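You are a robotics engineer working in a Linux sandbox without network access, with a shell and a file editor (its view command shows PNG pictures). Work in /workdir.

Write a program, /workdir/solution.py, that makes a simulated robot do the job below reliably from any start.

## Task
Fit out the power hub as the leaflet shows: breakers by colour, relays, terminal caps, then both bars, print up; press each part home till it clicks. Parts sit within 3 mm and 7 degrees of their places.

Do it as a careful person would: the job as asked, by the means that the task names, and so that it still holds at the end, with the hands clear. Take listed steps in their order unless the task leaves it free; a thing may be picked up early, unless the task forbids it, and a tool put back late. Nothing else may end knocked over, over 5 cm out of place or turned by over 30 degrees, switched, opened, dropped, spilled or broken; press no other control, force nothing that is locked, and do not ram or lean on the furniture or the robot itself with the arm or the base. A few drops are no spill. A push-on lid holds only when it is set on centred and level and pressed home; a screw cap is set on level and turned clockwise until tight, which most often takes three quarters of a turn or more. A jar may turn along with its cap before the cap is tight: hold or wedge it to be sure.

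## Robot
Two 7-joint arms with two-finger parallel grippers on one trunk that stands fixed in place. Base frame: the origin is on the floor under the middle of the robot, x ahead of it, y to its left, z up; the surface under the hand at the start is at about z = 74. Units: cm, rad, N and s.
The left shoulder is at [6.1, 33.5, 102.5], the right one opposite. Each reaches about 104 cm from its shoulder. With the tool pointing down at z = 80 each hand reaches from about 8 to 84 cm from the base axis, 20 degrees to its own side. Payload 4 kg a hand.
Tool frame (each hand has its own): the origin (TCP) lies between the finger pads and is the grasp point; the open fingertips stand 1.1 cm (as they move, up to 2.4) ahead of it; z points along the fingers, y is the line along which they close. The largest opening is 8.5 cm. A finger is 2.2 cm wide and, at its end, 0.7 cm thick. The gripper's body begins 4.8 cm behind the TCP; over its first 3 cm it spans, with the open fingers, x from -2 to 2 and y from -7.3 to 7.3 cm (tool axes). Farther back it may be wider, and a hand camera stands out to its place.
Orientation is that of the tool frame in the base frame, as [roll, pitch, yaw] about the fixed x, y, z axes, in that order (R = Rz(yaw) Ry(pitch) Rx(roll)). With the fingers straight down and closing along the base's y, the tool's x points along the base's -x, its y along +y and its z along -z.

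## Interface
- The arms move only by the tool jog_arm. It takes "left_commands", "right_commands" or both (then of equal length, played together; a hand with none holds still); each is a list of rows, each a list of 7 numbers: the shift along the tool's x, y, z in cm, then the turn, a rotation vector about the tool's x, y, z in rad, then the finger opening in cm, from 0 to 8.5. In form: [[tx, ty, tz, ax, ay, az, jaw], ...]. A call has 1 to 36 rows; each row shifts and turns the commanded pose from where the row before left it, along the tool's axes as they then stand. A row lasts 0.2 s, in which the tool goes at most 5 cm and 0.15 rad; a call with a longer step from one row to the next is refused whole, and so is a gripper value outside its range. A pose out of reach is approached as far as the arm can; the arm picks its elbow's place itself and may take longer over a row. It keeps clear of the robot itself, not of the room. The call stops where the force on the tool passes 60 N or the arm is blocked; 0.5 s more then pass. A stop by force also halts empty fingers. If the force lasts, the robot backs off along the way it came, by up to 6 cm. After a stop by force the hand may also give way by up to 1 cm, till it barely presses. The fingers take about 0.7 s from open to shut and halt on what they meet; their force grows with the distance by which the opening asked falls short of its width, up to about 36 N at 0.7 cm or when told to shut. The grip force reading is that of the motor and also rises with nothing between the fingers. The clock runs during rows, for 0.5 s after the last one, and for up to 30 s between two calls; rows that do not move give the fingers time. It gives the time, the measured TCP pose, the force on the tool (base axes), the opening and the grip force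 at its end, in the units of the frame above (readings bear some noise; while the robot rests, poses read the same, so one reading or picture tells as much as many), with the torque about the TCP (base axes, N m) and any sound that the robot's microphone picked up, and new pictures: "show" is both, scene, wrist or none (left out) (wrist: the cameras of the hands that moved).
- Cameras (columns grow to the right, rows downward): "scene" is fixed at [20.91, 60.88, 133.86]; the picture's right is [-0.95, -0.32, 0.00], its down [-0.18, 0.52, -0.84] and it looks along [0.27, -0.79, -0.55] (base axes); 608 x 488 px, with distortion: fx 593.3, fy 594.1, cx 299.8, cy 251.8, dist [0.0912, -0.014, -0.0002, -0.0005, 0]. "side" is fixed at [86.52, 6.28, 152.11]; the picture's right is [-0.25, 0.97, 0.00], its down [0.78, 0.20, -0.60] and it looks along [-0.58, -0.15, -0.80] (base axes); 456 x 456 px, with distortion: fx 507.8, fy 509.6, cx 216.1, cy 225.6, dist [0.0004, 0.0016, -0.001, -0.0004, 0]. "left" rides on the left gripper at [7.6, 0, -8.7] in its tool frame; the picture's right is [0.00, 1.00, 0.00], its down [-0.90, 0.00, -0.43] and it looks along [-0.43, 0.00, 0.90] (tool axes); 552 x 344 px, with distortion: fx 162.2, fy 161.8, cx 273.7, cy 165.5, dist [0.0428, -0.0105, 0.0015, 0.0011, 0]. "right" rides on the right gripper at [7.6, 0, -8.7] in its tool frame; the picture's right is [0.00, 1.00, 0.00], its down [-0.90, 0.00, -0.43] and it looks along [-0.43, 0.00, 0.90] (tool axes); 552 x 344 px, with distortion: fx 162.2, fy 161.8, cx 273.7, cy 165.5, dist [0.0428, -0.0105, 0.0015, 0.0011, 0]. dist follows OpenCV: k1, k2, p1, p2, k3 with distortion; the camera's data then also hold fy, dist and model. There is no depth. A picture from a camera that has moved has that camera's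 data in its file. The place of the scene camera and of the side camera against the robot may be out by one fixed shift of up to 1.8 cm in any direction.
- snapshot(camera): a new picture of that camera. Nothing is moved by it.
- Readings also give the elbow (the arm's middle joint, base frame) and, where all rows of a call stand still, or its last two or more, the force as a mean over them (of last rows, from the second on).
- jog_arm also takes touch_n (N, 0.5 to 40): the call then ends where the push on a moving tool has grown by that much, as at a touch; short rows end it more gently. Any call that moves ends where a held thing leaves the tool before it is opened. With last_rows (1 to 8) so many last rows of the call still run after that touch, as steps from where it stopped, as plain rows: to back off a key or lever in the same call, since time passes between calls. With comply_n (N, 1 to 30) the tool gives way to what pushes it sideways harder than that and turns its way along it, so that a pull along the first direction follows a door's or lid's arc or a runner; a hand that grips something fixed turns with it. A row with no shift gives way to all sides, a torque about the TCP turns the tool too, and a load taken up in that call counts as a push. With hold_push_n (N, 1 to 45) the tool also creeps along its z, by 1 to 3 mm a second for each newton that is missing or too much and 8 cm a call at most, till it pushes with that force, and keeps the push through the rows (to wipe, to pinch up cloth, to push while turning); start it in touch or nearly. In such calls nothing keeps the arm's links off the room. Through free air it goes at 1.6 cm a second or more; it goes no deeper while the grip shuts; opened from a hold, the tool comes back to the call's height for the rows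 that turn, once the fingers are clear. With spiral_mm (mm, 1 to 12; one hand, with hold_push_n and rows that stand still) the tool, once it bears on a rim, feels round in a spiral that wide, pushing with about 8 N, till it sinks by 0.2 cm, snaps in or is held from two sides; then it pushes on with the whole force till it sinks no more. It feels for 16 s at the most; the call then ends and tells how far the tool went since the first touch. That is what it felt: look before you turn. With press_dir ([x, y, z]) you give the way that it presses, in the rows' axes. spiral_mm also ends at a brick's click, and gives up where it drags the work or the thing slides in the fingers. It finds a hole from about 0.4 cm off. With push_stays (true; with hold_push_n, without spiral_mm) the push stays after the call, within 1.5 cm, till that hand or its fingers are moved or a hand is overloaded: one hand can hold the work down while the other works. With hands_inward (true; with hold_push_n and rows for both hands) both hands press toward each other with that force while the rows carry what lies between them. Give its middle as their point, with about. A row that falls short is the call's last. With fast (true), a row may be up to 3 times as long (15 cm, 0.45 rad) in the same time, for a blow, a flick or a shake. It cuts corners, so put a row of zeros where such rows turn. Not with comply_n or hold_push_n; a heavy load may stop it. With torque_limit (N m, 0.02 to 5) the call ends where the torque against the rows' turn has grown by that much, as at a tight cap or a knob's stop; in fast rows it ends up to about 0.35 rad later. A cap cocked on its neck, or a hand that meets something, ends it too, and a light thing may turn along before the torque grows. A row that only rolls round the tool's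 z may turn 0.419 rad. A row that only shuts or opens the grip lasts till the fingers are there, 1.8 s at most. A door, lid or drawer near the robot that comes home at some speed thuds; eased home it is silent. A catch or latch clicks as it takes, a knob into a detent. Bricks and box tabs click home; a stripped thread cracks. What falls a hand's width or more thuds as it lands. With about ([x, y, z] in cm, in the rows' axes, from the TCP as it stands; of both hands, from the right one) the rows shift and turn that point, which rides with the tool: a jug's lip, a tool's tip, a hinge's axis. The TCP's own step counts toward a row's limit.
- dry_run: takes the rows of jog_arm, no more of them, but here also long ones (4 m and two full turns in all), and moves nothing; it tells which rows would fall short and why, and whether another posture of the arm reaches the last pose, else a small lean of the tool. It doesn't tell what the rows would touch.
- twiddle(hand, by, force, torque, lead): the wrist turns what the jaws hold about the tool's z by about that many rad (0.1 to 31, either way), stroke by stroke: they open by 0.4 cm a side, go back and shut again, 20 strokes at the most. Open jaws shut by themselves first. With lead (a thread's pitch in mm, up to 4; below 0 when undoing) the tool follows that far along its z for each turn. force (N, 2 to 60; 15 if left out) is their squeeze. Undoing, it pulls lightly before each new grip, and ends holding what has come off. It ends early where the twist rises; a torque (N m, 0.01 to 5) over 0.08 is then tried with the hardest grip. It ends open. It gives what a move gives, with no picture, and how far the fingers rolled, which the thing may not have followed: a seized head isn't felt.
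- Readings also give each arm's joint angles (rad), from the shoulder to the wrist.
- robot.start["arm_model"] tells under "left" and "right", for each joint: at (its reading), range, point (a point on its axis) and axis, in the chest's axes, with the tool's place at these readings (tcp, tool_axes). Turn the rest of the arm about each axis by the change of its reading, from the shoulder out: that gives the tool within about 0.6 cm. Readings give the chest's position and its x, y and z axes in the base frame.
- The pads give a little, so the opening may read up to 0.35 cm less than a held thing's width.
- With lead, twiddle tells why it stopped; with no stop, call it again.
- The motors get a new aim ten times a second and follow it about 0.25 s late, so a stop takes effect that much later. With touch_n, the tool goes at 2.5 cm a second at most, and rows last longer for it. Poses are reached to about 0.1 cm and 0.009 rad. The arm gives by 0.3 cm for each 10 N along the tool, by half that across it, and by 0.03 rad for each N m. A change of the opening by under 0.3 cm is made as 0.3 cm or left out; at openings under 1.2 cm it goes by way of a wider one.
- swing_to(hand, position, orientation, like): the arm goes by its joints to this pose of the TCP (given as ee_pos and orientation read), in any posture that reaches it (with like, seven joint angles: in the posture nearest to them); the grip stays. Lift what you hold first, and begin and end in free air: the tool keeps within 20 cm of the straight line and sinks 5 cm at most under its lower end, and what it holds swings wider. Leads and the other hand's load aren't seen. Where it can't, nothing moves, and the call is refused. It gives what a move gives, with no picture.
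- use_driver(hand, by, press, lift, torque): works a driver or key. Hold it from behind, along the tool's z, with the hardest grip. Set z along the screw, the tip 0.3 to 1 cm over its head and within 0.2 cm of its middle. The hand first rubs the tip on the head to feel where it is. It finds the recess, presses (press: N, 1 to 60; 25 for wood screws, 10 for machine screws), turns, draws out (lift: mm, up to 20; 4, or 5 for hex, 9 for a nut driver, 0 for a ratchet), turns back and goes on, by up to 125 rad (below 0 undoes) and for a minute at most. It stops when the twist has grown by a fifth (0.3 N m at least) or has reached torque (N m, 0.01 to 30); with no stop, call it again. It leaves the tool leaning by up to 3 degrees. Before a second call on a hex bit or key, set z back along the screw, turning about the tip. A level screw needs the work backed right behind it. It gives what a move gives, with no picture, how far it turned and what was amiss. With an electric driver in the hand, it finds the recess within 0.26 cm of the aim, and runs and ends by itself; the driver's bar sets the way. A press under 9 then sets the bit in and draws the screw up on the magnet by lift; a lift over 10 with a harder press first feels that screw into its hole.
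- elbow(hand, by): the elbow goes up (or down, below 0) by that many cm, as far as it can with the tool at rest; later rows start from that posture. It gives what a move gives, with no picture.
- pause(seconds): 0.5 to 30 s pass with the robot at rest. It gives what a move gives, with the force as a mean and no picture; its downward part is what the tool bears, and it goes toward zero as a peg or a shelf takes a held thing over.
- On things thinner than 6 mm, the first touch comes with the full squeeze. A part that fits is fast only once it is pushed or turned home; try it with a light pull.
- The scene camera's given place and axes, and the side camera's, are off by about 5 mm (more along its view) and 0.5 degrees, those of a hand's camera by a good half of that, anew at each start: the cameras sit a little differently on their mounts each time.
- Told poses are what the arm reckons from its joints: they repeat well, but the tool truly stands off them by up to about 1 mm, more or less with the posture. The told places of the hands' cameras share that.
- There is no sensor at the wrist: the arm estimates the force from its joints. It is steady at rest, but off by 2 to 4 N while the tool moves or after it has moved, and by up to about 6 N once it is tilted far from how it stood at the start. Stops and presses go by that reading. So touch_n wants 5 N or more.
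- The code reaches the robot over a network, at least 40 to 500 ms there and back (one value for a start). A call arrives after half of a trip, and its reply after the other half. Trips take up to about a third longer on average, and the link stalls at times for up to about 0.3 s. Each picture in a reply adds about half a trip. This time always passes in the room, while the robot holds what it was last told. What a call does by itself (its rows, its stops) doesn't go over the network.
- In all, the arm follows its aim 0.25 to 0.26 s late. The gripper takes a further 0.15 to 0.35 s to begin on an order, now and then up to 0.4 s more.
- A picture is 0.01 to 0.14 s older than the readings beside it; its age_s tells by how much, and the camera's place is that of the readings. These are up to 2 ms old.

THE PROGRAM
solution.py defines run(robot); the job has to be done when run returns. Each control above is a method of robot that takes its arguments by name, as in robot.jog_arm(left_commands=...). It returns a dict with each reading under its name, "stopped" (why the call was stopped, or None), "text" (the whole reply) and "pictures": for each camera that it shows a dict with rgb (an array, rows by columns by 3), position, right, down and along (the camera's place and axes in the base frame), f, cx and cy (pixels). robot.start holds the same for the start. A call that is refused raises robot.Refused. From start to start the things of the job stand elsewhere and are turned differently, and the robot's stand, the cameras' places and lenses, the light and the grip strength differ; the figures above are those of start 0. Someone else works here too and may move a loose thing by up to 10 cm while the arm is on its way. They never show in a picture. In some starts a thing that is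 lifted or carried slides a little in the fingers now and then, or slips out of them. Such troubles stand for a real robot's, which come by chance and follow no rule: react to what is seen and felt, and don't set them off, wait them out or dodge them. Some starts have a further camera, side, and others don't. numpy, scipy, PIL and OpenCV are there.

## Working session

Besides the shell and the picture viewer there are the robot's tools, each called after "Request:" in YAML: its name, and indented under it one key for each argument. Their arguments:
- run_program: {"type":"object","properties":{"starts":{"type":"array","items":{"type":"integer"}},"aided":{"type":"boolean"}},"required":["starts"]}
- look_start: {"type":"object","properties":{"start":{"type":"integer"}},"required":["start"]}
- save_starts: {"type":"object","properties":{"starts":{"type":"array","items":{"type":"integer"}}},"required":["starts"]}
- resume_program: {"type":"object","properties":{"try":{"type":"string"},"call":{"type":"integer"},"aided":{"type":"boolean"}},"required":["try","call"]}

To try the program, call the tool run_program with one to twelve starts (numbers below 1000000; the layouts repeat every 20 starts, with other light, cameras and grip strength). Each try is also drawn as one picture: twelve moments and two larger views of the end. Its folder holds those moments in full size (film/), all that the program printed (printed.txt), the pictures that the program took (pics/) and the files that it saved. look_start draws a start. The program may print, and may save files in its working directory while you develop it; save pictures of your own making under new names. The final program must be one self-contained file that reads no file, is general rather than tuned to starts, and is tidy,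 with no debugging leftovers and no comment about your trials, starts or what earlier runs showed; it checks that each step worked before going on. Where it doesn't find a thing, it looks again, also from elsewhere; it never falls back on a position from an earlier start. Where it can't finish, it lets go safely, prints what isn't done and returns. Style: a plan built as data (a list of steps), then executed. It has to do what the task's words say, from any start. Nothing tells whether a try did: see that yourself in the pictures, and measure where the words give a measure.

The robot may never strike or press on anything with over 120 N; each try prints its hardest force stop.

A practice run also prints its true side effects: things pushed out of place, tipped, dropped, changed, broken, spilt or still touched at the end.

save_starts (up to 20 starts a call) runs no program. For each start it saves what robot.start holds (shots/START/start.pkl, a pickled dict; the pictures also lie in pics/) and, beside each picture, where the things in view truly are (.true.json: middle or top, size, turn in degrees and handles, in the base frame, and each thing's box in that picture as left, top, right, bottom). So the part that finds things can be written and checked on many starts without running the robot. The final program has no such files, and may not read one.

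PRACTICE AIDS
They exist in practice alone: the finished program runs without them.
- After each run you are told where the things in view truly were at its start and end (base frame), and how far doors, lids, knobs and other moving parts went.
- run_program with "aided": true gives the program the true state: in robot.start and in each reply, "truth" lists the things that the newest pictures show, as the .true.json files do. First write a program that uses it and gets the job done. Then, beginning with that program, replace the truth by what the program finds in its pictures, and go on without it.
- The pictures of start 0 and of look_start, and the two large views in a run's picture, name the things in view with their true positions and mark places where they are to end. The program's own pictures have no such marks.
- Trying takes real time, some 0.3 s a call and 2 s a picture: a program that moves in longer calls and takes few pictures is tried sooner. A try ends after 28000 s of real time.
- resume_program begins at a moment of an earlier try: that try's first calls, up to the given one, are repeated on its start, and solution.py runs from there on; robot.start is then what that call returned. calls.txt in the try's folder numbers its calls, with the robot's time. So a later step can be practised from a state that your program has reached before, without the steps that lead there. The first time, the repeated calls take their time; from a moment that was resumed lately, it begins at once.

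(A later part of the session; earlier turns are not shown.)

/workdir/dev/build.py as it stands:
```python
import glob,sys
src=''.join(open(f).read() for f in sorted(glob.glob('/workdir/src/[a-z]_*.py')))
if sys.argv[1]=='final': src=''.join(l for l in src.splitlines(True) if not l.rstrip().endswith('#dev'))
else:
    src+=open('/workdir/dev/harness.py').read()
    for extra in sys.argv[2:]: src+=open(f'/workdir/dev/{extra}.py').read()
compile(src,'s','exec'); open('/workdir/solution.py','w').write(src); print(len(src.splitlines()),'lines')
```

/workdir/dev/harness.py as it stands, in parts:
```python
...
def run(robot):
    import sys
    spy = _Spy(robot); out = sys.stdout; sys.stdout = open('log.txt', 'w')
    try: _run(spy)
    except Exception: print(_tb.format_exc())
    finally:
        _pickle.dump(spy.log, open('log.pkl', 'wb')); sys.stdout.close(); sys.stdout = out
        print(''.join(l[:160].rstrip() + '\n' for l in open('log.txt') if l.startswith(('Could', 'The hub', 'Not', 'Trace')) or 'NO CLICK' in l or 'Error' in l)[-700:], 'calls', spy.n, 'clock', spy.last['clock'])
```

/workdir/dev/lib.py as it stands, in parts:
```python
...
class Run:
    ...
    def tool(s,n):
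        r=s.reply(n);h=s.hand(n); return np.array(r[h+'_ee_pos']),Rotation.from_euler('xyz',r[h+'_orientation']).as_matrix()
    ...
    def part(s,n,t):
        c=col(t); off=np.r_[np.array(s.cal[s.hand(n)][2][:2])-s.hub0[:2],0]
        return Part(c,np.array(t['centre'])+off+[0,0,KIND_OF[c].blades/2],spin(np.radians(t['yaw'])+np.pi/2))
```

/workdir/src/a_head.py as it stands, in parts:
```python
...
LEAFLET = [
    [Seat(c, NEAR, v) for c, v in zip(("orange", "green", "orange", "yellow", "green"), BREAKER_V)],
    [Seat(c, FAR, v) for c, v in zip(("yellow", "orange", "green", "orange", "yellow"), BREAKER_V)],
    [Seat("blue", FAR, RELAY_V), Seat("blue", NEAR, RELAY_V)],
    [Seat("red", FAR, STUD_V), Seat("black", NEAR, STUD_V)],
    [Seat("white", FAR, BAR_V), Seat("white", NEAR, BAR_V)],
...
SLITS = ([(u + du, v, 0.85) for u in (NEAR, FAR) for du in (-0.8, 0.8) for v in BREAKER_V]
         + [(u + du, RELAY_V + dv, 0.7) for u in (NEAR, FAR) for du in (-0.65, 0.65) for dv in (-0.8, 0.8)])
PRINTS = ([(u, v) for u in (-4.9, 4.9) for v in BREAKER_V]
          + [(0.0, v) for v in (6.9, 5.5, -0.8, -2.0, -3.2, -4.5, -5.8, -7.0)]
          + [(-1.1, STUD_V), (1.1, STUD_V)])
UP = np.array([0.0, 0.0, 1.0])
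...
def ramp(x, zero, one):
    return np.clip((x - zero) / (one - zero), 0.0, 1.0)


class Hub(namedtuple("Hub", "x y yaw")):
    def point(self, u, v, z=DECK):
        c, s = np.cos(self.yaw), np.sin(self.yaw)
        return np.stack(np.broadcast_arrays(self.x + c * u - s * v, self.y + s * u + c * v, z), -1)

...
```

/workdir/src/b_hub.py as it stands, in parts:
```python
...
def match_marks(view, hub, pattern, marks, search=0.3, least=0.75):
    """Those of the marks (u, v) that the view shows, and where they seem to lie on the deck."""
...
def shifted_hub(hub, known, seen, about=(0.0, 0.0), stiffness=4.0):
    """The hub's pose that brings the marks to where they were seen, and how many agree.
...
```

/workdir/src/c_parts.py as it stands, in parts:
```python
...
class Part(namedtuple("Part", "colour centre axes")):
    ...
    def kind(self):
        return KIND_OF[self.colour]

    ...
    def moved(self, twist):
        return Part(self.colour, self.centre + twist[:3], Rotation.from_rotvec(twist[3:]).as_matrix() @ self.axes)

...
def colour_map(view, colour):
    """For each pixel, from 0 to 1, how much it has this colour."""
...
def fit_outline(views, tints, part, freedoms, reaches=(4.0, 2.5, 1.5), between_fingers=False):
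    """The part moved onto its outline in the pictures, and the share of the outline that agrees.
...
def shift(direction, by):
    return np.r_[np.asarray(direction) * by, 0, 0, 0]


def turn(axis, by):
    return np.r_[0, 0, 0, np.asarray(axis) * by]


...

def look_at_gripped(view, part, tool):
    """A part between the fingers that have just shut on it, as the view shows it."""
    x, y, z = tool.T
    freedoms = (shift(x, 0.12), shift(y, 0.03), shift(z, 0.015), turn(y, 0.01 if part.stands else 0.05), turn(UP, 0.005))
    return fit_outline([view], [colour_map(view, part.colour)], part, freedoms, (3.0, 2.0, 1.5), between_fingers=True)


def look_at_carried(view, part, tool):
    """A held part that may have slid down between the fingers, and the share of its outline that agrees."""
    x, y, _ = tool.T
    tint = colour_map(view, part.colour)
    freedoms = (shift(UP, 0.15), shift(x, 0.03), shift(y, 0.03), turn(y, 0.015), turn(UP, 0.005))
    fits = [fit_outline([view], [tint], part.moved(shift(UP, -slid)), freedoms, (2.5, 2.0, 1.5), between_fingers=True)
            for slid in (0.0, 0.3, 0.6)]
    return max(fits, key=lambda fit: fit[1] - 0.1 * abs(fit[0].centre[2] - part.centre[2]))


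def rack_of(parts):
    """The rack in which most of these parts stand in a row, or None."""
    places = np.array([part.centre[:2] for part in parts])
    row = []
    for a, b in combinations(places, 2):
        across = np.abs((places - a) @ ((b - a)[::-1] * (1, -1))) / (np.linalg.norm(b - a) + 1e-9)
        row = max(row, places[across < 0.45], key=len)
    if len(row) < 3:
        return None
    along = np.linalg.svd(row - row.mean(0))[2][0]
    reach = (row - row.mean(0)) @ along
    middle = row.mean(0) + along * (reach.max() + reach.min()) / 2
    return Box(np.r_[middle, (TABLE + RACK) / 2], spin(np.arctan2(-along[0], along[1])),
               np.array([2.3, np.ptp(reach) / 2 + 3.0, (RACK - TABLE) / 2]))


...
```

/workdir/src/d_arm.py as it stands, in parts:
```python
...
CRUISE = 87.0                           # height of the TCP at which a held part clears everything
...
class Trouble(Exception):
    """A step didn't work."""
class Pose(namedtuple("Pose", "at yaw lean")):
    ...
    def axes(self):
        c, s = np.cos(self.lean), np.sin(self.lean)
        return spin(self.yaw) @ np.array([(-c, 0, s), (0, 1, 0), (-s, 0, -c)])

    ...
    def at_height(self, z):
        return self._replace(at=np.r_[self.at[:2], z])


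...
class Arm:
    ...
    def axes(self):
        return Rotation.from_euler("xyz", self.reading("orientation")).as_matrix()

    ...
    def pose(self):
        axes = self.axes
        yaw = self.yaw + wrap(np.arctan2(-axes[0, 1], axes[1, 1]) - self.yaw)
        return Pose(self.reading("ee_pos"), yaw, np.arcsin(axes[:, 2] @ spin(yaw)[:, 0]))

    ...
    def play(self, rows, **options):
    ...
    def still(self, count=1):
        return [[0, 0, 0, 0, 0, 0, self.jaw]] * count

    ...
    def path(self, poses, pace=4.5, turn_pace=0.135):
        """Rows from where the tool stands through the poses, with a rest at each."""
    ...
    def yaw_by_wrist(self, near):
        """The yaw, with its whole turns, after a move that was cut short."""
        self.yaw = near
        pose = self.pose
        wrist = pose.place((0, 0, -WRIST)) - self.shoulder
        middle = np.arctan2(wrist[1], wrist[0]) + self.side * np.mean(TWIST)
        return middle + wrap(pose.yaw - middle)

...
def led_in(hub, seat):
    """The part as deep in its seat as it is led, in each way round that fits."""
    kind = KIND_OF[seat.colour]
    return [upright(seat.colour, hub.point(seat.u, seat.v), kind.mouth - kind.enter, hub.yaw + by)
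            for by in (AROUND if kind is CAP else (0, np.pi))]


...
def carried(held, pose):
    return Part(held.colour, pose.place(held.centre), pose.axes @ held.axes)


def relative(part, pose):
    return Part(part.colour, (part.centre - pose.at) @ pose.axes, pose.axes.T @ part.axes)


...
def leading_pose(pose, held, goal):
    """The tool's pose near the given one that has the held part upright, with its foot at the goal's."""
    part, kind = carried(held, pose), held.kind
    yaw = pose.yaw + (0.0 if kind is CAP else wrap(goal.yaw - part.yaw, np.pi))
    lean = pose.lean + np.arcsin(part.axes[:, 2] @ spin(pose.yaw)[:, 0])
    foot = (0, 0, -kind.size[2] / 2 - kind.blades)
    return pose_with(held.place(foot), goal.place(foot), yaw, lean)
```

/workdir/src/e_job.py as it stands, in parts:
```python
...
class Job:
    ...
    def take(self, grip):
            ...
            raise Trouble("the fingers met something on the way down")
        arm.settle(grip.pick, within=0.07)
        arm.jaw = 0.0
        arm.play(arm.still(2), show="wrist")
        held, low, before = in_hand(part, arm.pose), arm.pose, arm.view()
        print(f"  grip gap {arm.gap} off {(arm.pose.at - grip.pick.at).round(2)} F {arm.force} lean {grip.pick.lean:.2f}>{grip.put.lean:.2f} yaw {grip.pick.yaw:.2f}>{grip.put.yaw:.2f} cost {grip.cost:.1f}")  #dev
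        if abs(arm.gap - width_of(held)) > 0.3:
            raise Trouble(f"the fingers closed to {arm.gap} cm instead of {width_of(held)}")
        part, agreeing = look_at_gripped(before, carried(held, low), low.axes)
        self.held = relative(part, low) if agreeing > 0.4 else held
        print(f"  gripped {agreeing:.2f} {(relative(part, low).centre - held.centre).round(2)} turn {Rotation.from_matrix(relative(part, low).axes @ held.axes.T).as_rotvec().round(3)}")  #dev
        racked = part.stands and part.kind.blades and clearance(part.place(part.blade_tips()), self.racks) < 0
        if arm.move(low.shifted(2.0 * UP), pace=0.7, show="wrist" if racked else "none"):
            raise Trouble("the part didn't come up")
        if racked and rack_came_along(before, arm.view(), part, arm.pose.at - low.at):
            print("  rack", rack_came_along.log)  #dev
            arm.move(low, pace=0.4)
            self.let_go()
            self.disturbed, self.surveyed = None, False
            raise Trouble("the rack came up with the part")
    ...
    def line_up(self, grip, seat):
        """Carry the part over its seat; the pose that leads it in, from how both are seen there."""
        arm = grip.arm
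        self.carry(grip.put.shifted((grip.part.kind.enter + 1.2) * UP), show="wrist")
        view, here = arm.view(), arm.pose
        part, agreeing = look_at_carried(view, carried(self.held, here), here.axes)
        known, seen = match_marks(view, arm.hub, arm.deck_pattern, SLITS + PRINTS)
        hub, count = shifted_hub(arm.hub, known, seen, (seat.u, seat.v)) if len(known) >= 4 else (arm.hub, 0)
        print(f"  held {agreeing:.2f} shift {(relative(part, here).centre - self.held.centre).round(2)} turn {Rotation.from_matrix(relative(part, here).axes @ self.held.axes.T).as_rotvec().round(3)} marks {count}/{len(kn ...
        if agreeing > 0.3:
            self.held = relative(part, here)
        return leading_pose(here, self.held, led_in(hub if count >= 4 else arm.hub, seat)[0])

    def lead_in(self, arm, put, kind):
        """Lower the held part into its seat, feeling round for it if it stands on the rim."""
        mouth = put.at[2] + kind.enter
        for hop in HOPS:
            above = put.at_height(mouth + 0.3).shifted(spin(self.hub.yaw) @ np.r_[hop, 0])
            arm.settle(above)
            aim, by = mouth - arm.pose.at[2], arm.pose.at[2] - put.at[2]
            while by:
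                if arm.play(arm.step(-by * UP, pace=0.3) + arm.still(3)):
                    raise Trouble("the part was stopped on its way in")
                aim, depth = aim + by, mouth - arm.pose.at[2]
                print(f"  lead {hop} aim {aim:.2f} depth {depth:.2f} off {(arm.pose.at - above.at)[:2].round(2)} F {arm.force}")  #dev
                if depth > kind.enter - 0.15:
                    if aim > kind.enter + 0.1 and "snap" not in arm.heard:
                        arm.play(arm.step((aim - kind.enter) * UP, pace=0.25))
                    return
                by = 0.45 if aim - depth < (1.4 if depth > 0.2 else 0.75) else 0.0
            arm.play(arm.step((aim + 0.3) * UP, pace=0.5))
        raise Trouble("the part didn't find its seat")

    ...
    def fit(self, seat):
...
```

```bash
cd /workdir; python3 - <<'E'
def rep(a,b):
    global s
    assert s.count(a)==1,(s.count(a),a); s=s.replace(a,b)
s=open('src/c_parts.py').read()
a=s.index('def look_at_gripped'); b=s.index('def rack_of')
s=s[:a]+'''def look_at_gripped(view, part, tool):
    """A part on which the fingers have just shut: halfway between where it was thought and is seen to be."""
    x, y, z = tool.T
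    freedoms = (shift(x, 0.12), shift(y, 0.03), shift(z, 0.015), turn(y, 0.01 if part.stands else 0.05), turn(UP, 0.005))
    seen, agreeing = fit_outline([view], [colour_map(view, part.colour)], part, freedoms, (3.0, 2.0, 1.5), between_fingers=True)
    look_at_gripped.log = f"{agreeing:.2f} {((seen.centre - part.centre) @ tool).round(2)} turn {(Rotation.from_matrix(seen.axes @ part.axes.T).as_rotvec() @ tool).round(3)}"  #dev
    return seen._replace(centre=(seen.centre + part.centre) / 2) if agreeing > 0.4 else part


def look_at_carried(view, part, tool):
    """A held part as the view shows it; it may have slid down between the fingers."""
    x, y, _ = tool.T
    tint = colour_map(view, part.colour)
    freedoms = (shift(UP, 0.15), shift(x, 0.03), shift(y, 0.03), turn(y, 0.015), turn(UP, 0.005))
    fits = [fit_outline([view], [tint], part.moved(shift(UP, -slid)), freedoms, (2.5, 2.0, 1.5), between_fingers=True)
            for slid in (0.0, 0.3, 0.6)]
    seen, agreeing = max(fits, key=lambda fit: fit[1] - 0.1 * abs(fit[0].centre[2] - part.centre[2]))
    slid = part.centre[2] - seen.centre[2]
    look_at_carried.log = f"{agreeing:.2f} shift {((seen.centre - part.centre) @ tool).round(2)} turn {(Rotation.from_matrix(seen.axes @ part.axes.T).as_rotvec() @ tool).round(3)}"  #dev
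    return seen.moved(shift(UP, slid * ramp(slid, 0.3, 0.1))) if agreeing > 0.35 else part


'''+s[b:]
open('src/c_parts.py','w').write(s)
s=open('src/e_job.py').read()
a=s.index('        part, agreeing = look_at_gripped'); b=s.index('        racked = part.stands')
s=s[:a]+'''        part = look_at_gripped(before, carried(held, low), low.axes)
        self.held = relative(part, low)
        print("  gripped", look_at_gripped.log)  #dev
'''+s[b:]
a=s.index('        part, agreeing = look_at_carried'); b=s.index('    def lead_in')
s=s[:a]+'''        self.held = relative(look_at_carried(view, carried(self.held, here), here.axes), here)
        known, seen = match_marks(view, arm.hub, arm.deck_pattern, SLITS + PRINTS)
        hub, count = shifted_hub(arm.hub, known, seen, (seat.u, seat.v)) if len(known) >= 3 else (arm.hub, 0)
        print(f"  held {look_at_carried.log} marks {count}/{len(known)} {(hub.point(seat.u, seat.v) - arm.hub.point(seat.u, seat.v))[:2].round(2)} {hub.yaw - arm.hub.yaw:.3f}")  #dev
        return leading_pose(here, self.held, led_in(hub if count >= 3 else arm.hub, seat)[0])

'''+s[b:]
rep('grip.part.kind.enter + 1.2','grip.part.kind.enter + 1.1')
open('src/e_job.py','w').write(s)
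E
cat > dev/drops.py <<'E'

_plain_run = _run
def _run(robot):
    rng = np.random.default_rng(int(abs(robot.start['left_ee_pos'][0]) * 1000))
    seats = [s for g in LEAFLET for s in g]
    doomed = {seats[k] for k in [*rng.choice(10, 2, replace=False), rng.choice([10, 11]), rng.choice([12, 13])]}
    if rng.random() < 0.5: doomed.add(seats[rng.choice([14, 15])])
    line_up = Job.line_up
    def dropping(self, grip, seat):
        if seat not in doomed: return line_up(self, grip, seat)
        doomed.remove(seat); arm = grip.arm; here = arm.pose
        rows = arm.path([here.at_height(CRUISE), grip.put.at_height(CRUISE)])
        k = max(rng.integers(1, len(rows)) - 1, 1)
        arm.play(rows[:k] + [r[:6] + [arm.gap + 1.2] for r in rows[k:k + 3]]); arm.play(arm.still(2)); arm.yaw = arm.yaw_by_wrist(here.yaw)
        print('  DROPPED at', arm.pose.at.round(1))
        raise Trouble('DROPPED')
    Job.line_up = dropping
    _plain_run(robot)
E
sed -i "s/if l.startswith(('Could', 'The hub', 'Not', 'Trace')) or/if l.startswith(('Could', 'The hub', 'Not', 'Trace', 'While')) and 'DROPPED' not in l or/; s/l\[:160\].rstrip()/l[:170].replace('Could not yet fit the','').rstrip()/" dev/harness.py
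python3 dev/build.py dev drops
```

```text
1816 lines
```

Request:
run_program:
  starts: [120,121,122,123,125,127]
  aided: true

```text
start 120: the program ran to its end; ended at 1072 s after 476 calls; force stops 0; side effects: hub cap black on the floor; picture: runs/015_start120/film.png
truly, at the start (base frame, cm): relay middle [55.6, 17.1, 76.5], turned 1.0 degrees; relay middle [54.0, -27.3, 76.5], turned 0.0 degrees; orange breaker middle [46.0, 16.9, 76.4], turned 1.0 degrees; green breaker middle [36.4, -27.3, 76.4], turned 0.0 degrees; orange breaker middle [34.0, 16.7, 76.4], turned 1.0 degrees; yellow breaker middle [44.4, -27.3, 76.4], turned 0.0 degrees; green breaker middle [32.4, -27.3, 76.4], turned 0.0 degrees; yellow breaker middle [38.0, 16.8, 76.4], turned 1.0 degrees; orange breaker middle [48.4, -27.3, 76.4], turned 0.0 degrees; green breaker middle [42.0, 16.9, 76.4], turned 1.0 degrees; orange breaker middle [50.0, 17.0, 76.4], turned 1.0 degrees; yellow breaker middle [40.4, -27.3, 76.4], turned 0.0 degrees; black terminal cap middle [32.1, -16.9, 75.0], turned 157.0 degrees; retaining bar middle [33.6, -3.8, 74.5], turned -70.0 degrees; red terminal cap middle [35.6, 9.2, 75.0], turned -86.0 degrees; retaining bar middle [40.9, -8.6, 74.5], turned -97.0 degrees
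truly, at the end (base frame, cm): relay middle [55.5, 0.2, 77.9], turned 90.0 degrees; relay middle [49.5, 0.2, 77.9], turned -90.0 degrees; orange breaker middle [49.5, -9.8, 77.7], turned -90.0 degrees; green breaker middle [55.5, -9.8, 77.7], turned 90.0 degrees; orange breaker middle [49.5, -5.0, 77.7], turned -90.0 degrees; yellow breaker middle [55.5, -14.6, 77.7], turned 90.0 degrees; green breaker middle [49.5, -14.6, 77.7], turned 90.0 degrees; yellow breaker middle [55.5, -5.0, 77.7], turned -90.0 degrees; orange breaker middle [55.5, -12.2, 77.7], turned 90.0 degrees; green breaker middle [49.5, -7.4, 77.7], turned -90.0 degrees; orange breaker middle [55.5, -7.4, 77.7], turned -90.0 degrees; yellow breaker middle [49.5, -12.2, 77.7], turned 90.0 degrees; black terminal cap middle [-21.6, -77.2, 1.1], turned 55.0 degrees; retaining bar middle [33.6, -3.8, 74.5], turned -70.0 degrees; red terminal cap middle [55.5, 4.3, 78.2], turned -173.0 degrees; retaining bar middle [40.9, -8.6, 74.5], turned -97.0 degrees
 blue relay at 6.2 cm in the near row: the part didn't find its seat
 black cap at 10.3 cm in the near row: the fingers closed to 0.0 cm instead of 2.2
 black cap at 10.3 cm in the near row: the fingers closed to 0.0 cm instead of 2.2
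 black cap at 10.3 cm in the near row: the black part can't be gripped
 black cap at 10.3 cm in the near row: no black part is in sight
 black cap at 10.3 cm in the near row: the black part can't be gripped
 black cap at 10.3 cm in the near row: the black part can't be gripped
Not done: fit the black cap at 10.3 cm in the near row; check the caps; fit the white bar at -3.8 cm in the far row; fit the white bar at -3.8 cm in the near row; check t
 calls 476 clock 1071.7

start 121: the program ran to its end; ended at 398 s after 154 calls; force stops 0; side effects: none; picture: runs/015_start121/film.png
truly, at the start (base frame, cm): relay middle [56.0, 19.3, 76.5], turned -24.0 degrees; relay middle [55.9, -19.2, 76.5], turned 7.0 degrees; orange breaker middle [47.3, 23.2, 76.4], turned -24.0 degrees; green breaker middle [38.4, -21.2, 76.4], turned 7.0 degrees; orange breaker middle [36.3, 28.1, 76.4], turned -24.0 degrees; yellow breaker middle [46.3, -20.3, 76.4], turned 7.0 degrees; green breaker middle [34.4, -21.7, 76.4], turned 7.0 degrees; yellow breaker middle [40.0, 26.5, 76.4], turned -24.0 degrees; orange breaker middle [50.3, -19.9, 76.4], turned 7.0 degrees; green breaker middle [43.6, 24.8, 76.4], turned -24.0 degrees; orange breaker middle [50.9, 21.6, 76.4], turned -24.0 degrees; yellow breaker middle [42.4, -20.8, 76.4], turned 7.0 degrees; black terminal cap middle [30.1, -5.8, 75.0], turned 31.0 degrees; retaining bar middle [35.2, 0.1, 74.5], turned -98.0 degrees; red terminal cap middle [29.6, 1.0, 75.0], turned -83.0 degrees; retaining bar middle [42.2, -1.3, 74.5], turned -85.0 degrees
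truly, at the end (base frame, cm): relay middle [56.0, 19.3, 76.6], turned -24.0 degrees; relay middle [55.9, -19.2, 76.5], turned 7.0 degrees; orange breaker middle [49.5, 0.0, 77.7], turned -90.0 degrees; green breaker middle [38.4, -21.3, 76.4], turned 7.0 degrees; orange breaker middle [36.2, 28.1, 76.4], turned -24.0 degrees; yellow breaker middle [49.5, -7.2, 77.7], turned 91.0 degrees; green breaker middle [49.5, -2.4, 77.7], turned 90.0 degrees; yellow breaker middle [39.9, 26.5, 76.4], turned -24.0 degrees; orange breaker middle [50.3, -19.9, 76.4], turned 7.0 degrees; green breaker middle [37.3, -17.5, 75.3], turned 97.0 degrees; orange breaker middle [49.5, -4.8, 77.7], turned -90.0 degrees; yellow breaker middle [42.4, -20.8, 76.4], turned 7.0 degrees; black terminal cap middle [30.1, -5.8, 75.0], turned 31.0 degrees; retaining bar middle [35.2, 0.1, 74.5], turned -98.0 degrees; red terminal cap middle [29.6, 1.0, 75.0], turned -83.0 degrees; retaining bar middle [42.2, -1.3, 74.5], turned -85.0 degrees
8.6 cm in the near row: the fingers closed to 0.0 cm instead of 0.9
 green breaker at -8.6 cm in the near row: the green part can't be gripped
 green breaker at -8.6 cm in the near row: the fingers closed to 0.0 cm instead of 0.9
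 green breaker at -8.6 cm in the near row: the green part can't be gripped
 green breaker at -8.6 cm in the near row: the green part can't be gripped
 green breaker at -8.6 cm in the near row: the green part can't be gripped
 green breaker at -8.6 cm in the near row: the green part can't be gripped
Not done: fit the green breaker at -8.6 cm in the near row; check the breakers; fit the yellow breaker at 1.0 cm in the far row; fit the orange breaker at -1.4 cm in the
 calls 154 clock 398.2

start 122: the program ran to its end; ended at 964 s after 569 calls; force stops 0; side effects: none; picture: runs/015_start122/film.png
truly, at the start (base frame, cm): relay middle [54.1, 15.8, 76.5], turned 5.0 degrees; relay middle [54.6, -27.0, 76.5], turned -1.0 degrees; orange breaker middle [44.6, 14.9, 76.4], turned 5.0 degrees; green breaker middle [37.0, -26.7, 76.4], turned -1.0 degrees; orange breaker middle [32.6, 13.8, 76.4], turned 5.0 degrees; yellow breaker middle [45.0, -26.8, 76.4], turned -1.0 degrees; green breaker middle [33.0, -26.6, 76.4], turned -1.0 degrees; yellow breaker middle [36.6, 14.2, 76.4], turned 5.0 degrees; orange breaker middle [49.0, -26.9, 76.4], turned -1.0 degrees; green breaker middle [40.6, 14.6, 76.4], turned 5.0 degrees; orange breaker middle [48.6, 15.3, 76.4], turned 5.0 degrees; yellow breaker middle [41.0, -26.8, 76.4], turned -1.0 degrees; black terminal cap middle [32.5, -19.5, 75.0], turned -44.0 degrees; retaining bar middle [31.5, -3.8, 74.5], turned -62.0 degrees; red terminal cap middle [36.3, 6.2, 75.0], turned -93.0 degrees; retaining bar middle [41.0, -4.2, 74.5], turned -98.0 degrees
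truly, at the end (base frame, cm): relay middle [55.5, 0.2, 77.9], turned -90.0 degrees; relay middle [49.5, 0.2, 77.9], turned -90.0 degrees; orange breaker middle [55.5, -7.4, 77.7], turned -90.0 degrees; green breaker middle [55.5, -9.8, 77.7], turned 90.0 degrees; orange breaker middle [49.5, -9.8, 77.7], turned -91.0 degrees; yellow breaker middle [49.5, -12.2, 77.7], turned 90.0 degrees; green breaker middle [49.5, -14.6, 77.7], turned 91.0 degrees; yellow breaker middle [55.5, -5.0, 77.7], turned -89.0 degrees; orange breaker middle [55.5, -12.2, 77.7], turned -90.0 degrees; green breaker middle [49.5, -7.4, 77.7], turned -90.0 degrees; orange breaker middle [49.5, -5.0, 77.7], turned -90.0 degrees; yellow breaker middle [55.5, -14.6, 77.7], turned 90.0 degrees; black terminal cap middle [49.5, 4.3, 78.2], turned 17.0 degrees; retaining bar middle [49.5, -9.8, 80.0], turned -90.0 degrees; red terminal cap middle [55.5, 4.3, 78.2], turned 173.0 degrees; retaining bar middle [55.5, -9.8, 80.0], turned -90.0 degrees
 black cap at 10.3 cm in the near row: the black part can't be gripped
 black cap at 10.3 cm in the near row: the fingers closed to 2.67 cm instead of 2.2
The hub is fitted out.
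 calls 569 clock 963.9

start 123: the program ran to its end; ended at 1385 s after 1366 calls; force stops 0; side effects: none; picture: runs/015_start123/film.png
truly, at the start (base frame, cm): relay middle [53.0, 24.3, 76.5], turned -5.0 degrees; relay middle [53.1, -15.8, 76.5], turned 5.0 degrees; orange breaker middle [43.4, 25.2, 76.4], turned -5.0 degrees; green breaker middle [35.5, -17.4, 76.4], turned 5.0 degrees; orange breaker middle [31.5, 26.3, 76.4], turned -5.0 degrees; yellow breaker middle [43.5, -16.7, 76.4], turned 5.0 degrees; green breaker middle [31.6, -17.8, 76.4], turned 5.0 degrees; yellow breaker middle [35.4, 26.0, 76.4], turned -5.0 degrees; orange breaker middle [47.5, -16.3, 76.4], turned 5.0 degrees; green breaker middle [39.4, 25.6, 76.4], turned -5.0 degrees; orange breaker middle [47.4, 24.9, 76.4], turned -5.0 degrees; yellow breaker middle [39.5, -17.1, 76.4], turned 5.0 degrees; black terminal cap middle [29.2, -3.5, 75.0], turned 176.0 degrees; retaining bar middle [33.5, -1.5, 74.5], turned -94.0 degrees; red terminal cap middle [37.2, 15.0, 75.0], turned -2.0 degrees; retaining bar middle [40.9, 1.4, 74.5], turned -79.0 degrees
truly, at the end (base frame, cm): relay middle [49.5, 10.2, 77.9], turned -90.0 degrees; relay middle [55.5, 10.2, 77.9], turned -90.0 degrees; orange breaker middle [49.5, 0.2, 77.7], turned -90.0 degrees; green breaker middle [49.5, -4.6, 77.7], turned 90.0 degrees; orange breaker middle [49.5, 5.0, 77.7], turned -90.0 degrees; yellow breaker middle [49.5, -2.2, 77.7], turned 90.0 degrees; green breaker middle [55.5, 0.2, 77.7], turned 91.0 degrees; yellow breaker middle [55.5, 5.0, 77.7], turned -90.0 degrees; orange breaker middle [55.5, -2.2, 77.7], turned 90.0 degrees; green breaker middle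 [49.5, 2.6, 77.7], turned -90.0 degrees; orange breaker middle [55.5, 2.6, 77.7], turned -91.0 degrees; yellow breaker middle [55.5, -4.6, 77.7], turned 90.0 degrees; black terminal cap middle [49.5, 14.3, 78.2], turned -66.0 degrees; retaining bar middle [55.5, 0.2, 80.0], turned -90.0 degrees; red terminal cap middle [55.5, 14.3, 78.2], turned 88.0 degrees; retaining bar middle [49.5, 0.2, 80.0], turned -90.0 degrees
 black cap at 10.3 cm in the near row: the part couldn't be turned upright
 black cap at 10.3 cm in the near row: the part didn't find its seat
The hub is fitted out.
 calls 1366 clock 1385.2

start 125: the program ran to its end; ended at 912 s after 465 calls; force stops 0; side effects: none; picture: runs/015_start125/film.png
truly, at the start (base frame, cm): relay middle [64.6, 14.5, 76.5], turned -16.0 degrees; relay middle [57.0, -25.2, 76.5], turned 6.0 degrees; orange breaker middle [55.3, 17.2, 76.4], turned -16.0 degrees; green breaker middle [39.5, -27.1, 76.4], turned 6.0 degrees; orange breaker middle [43.8, 20.6, 76.4], turned -16.0 degrees; yellow breaker middle [47.5, -26.2, 76.4], turned 6.0 degrees; green breaker middle [35.5, -27.5, 76.4], turned 6.0 degrees; yellow breaker middle [47.7, 19.4, 76.4], turned -16.0 degrees; orange breaker middle [51.4, -25.8, 76.4], turned 6.0 degrees; green breaker middle [51.5, 18.3, 76.4], turned -16.0 degrees; orange breaker middle [59.2, 16.1, 76.4], turned -16.0 degrees; yellow breaker middle [43.5, -26.6, 76.4], turned 6.0 degrees; black terminal cap middle [33.8, -10.5, 75.0], turned 69.0 degrees; retaining bar middle [40.2, -8.3, 74.5], turned -87.0 degrees; red terminal cap middle [34.8, 6.2, 75.0], turned 129.0 degrees; retaining bar middle [45.9, -3.6, 74.5], turned -98.0 degrees
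truly, at the end (base frame, cm): relay middle [54.5, 0.2, 77.9], turned -90.0 degrees; relay middle [60.5, 0.2, 77.9], turned 90.0 degrees; orange breaker middle [54.5, -9.8, 77.7], turned -90.0 degrees; green breaker middle [60.5, -9.8, 77.7], turned 90.0 degrees; orange breaker middle [60.5, -7.4, 77.7], turned -90.0 degrees; yellow breaker middle [54.5, -12.2, 77.7], turned 90.0 degrees; green breaker middle [54.5, -14.6, 77.7], turned 90.0 degrees; yellow breaker middle [60.5, -5.0, 77.7], turned -90.0 degrees; orange breaker middle [60.5, -12.2, 77.7], turned 91.0 degrees; green breaker middle [54.5, -7.4, 77.7], turned -90.0 degrees; orange breaker middle [54.5, -5.0, 77.7], turned 90.0 degrees; yellow breaker middle [60.5, -14.6, 77.7], turned 90.0 degrees; black terminal cap middle [54.5, 4.3, 78.2], turned 69.0 degrees; retaining bar middle [60.5, -9.8, 80.0], turned -90.0 degrees; red terminal cap middle [60.5, 4.3, 78.2], turned -137.0 degrees; retaining bar middle [54.5, -9.8, 80.0], turned -90.0 degrees
The hub is fitted out.
 calls 465 clock 911.7

start 127: the program ran to its end; ended at 1004 s after 768 calls; force stops 0; side effects: none; picture: runs/015_start127/film.png
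truly, at the start (base frame, cm): relay middle [64.9, 16.6, 76.5], turned 6.0 degrees; relay middle [65.4, -25.0, 76.5], turned -1.0 degrees; orange breaker middle [55.4, 15.6, 76.4], turned 6.0 degrees; green breaker middle [47.8, -24.8, 76.4], turned -1.0 degrees; orange breaker middle [43.4, 14.4, 76.4], turned 6.0 degrees; yellow breaker middle [55.8, -24.9, 76.4], turned -1.0 degrees; green breaker middle [43.8, -24.7, 76.4], turned -1.0 degrees; yellow breaker middle [47.4, 14.8, 76.4], turned 6.0 degrees; orange breaker middle [59.8, -25.0, 76.4], turned -1.0 degrees; green breaker middle [51.4, 15.2, 76.4], turned 6.0 degrees; orange breaker middle [59.3, 16.0, 76.4], turned 6.0 degrees; yellow breaker middle [51.8, -24.8, 76.4], turned -1.0 degrees; black terminal cap middle [37.3, -9.3, 75.0], turned -145.0 degrees; retaining bar middle [43.3, -9.8, 74.5], turned -106.0 degrees; red terminal cap middle [40.2, 2.0, 75.0], turned -62.0 degrees; retaining bar middle [49.4, -3.4, 74.5], turned -84.0 degrees
truly, at the end (base frame, cm): 
 blue relay at 6.2 cm in the near row: the right arm fell short of its goal
 white bar at -3.8 cm in the near row: the white part can't be gripped
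The hub is fitted out.
 calls 768 clock 1003.9
```

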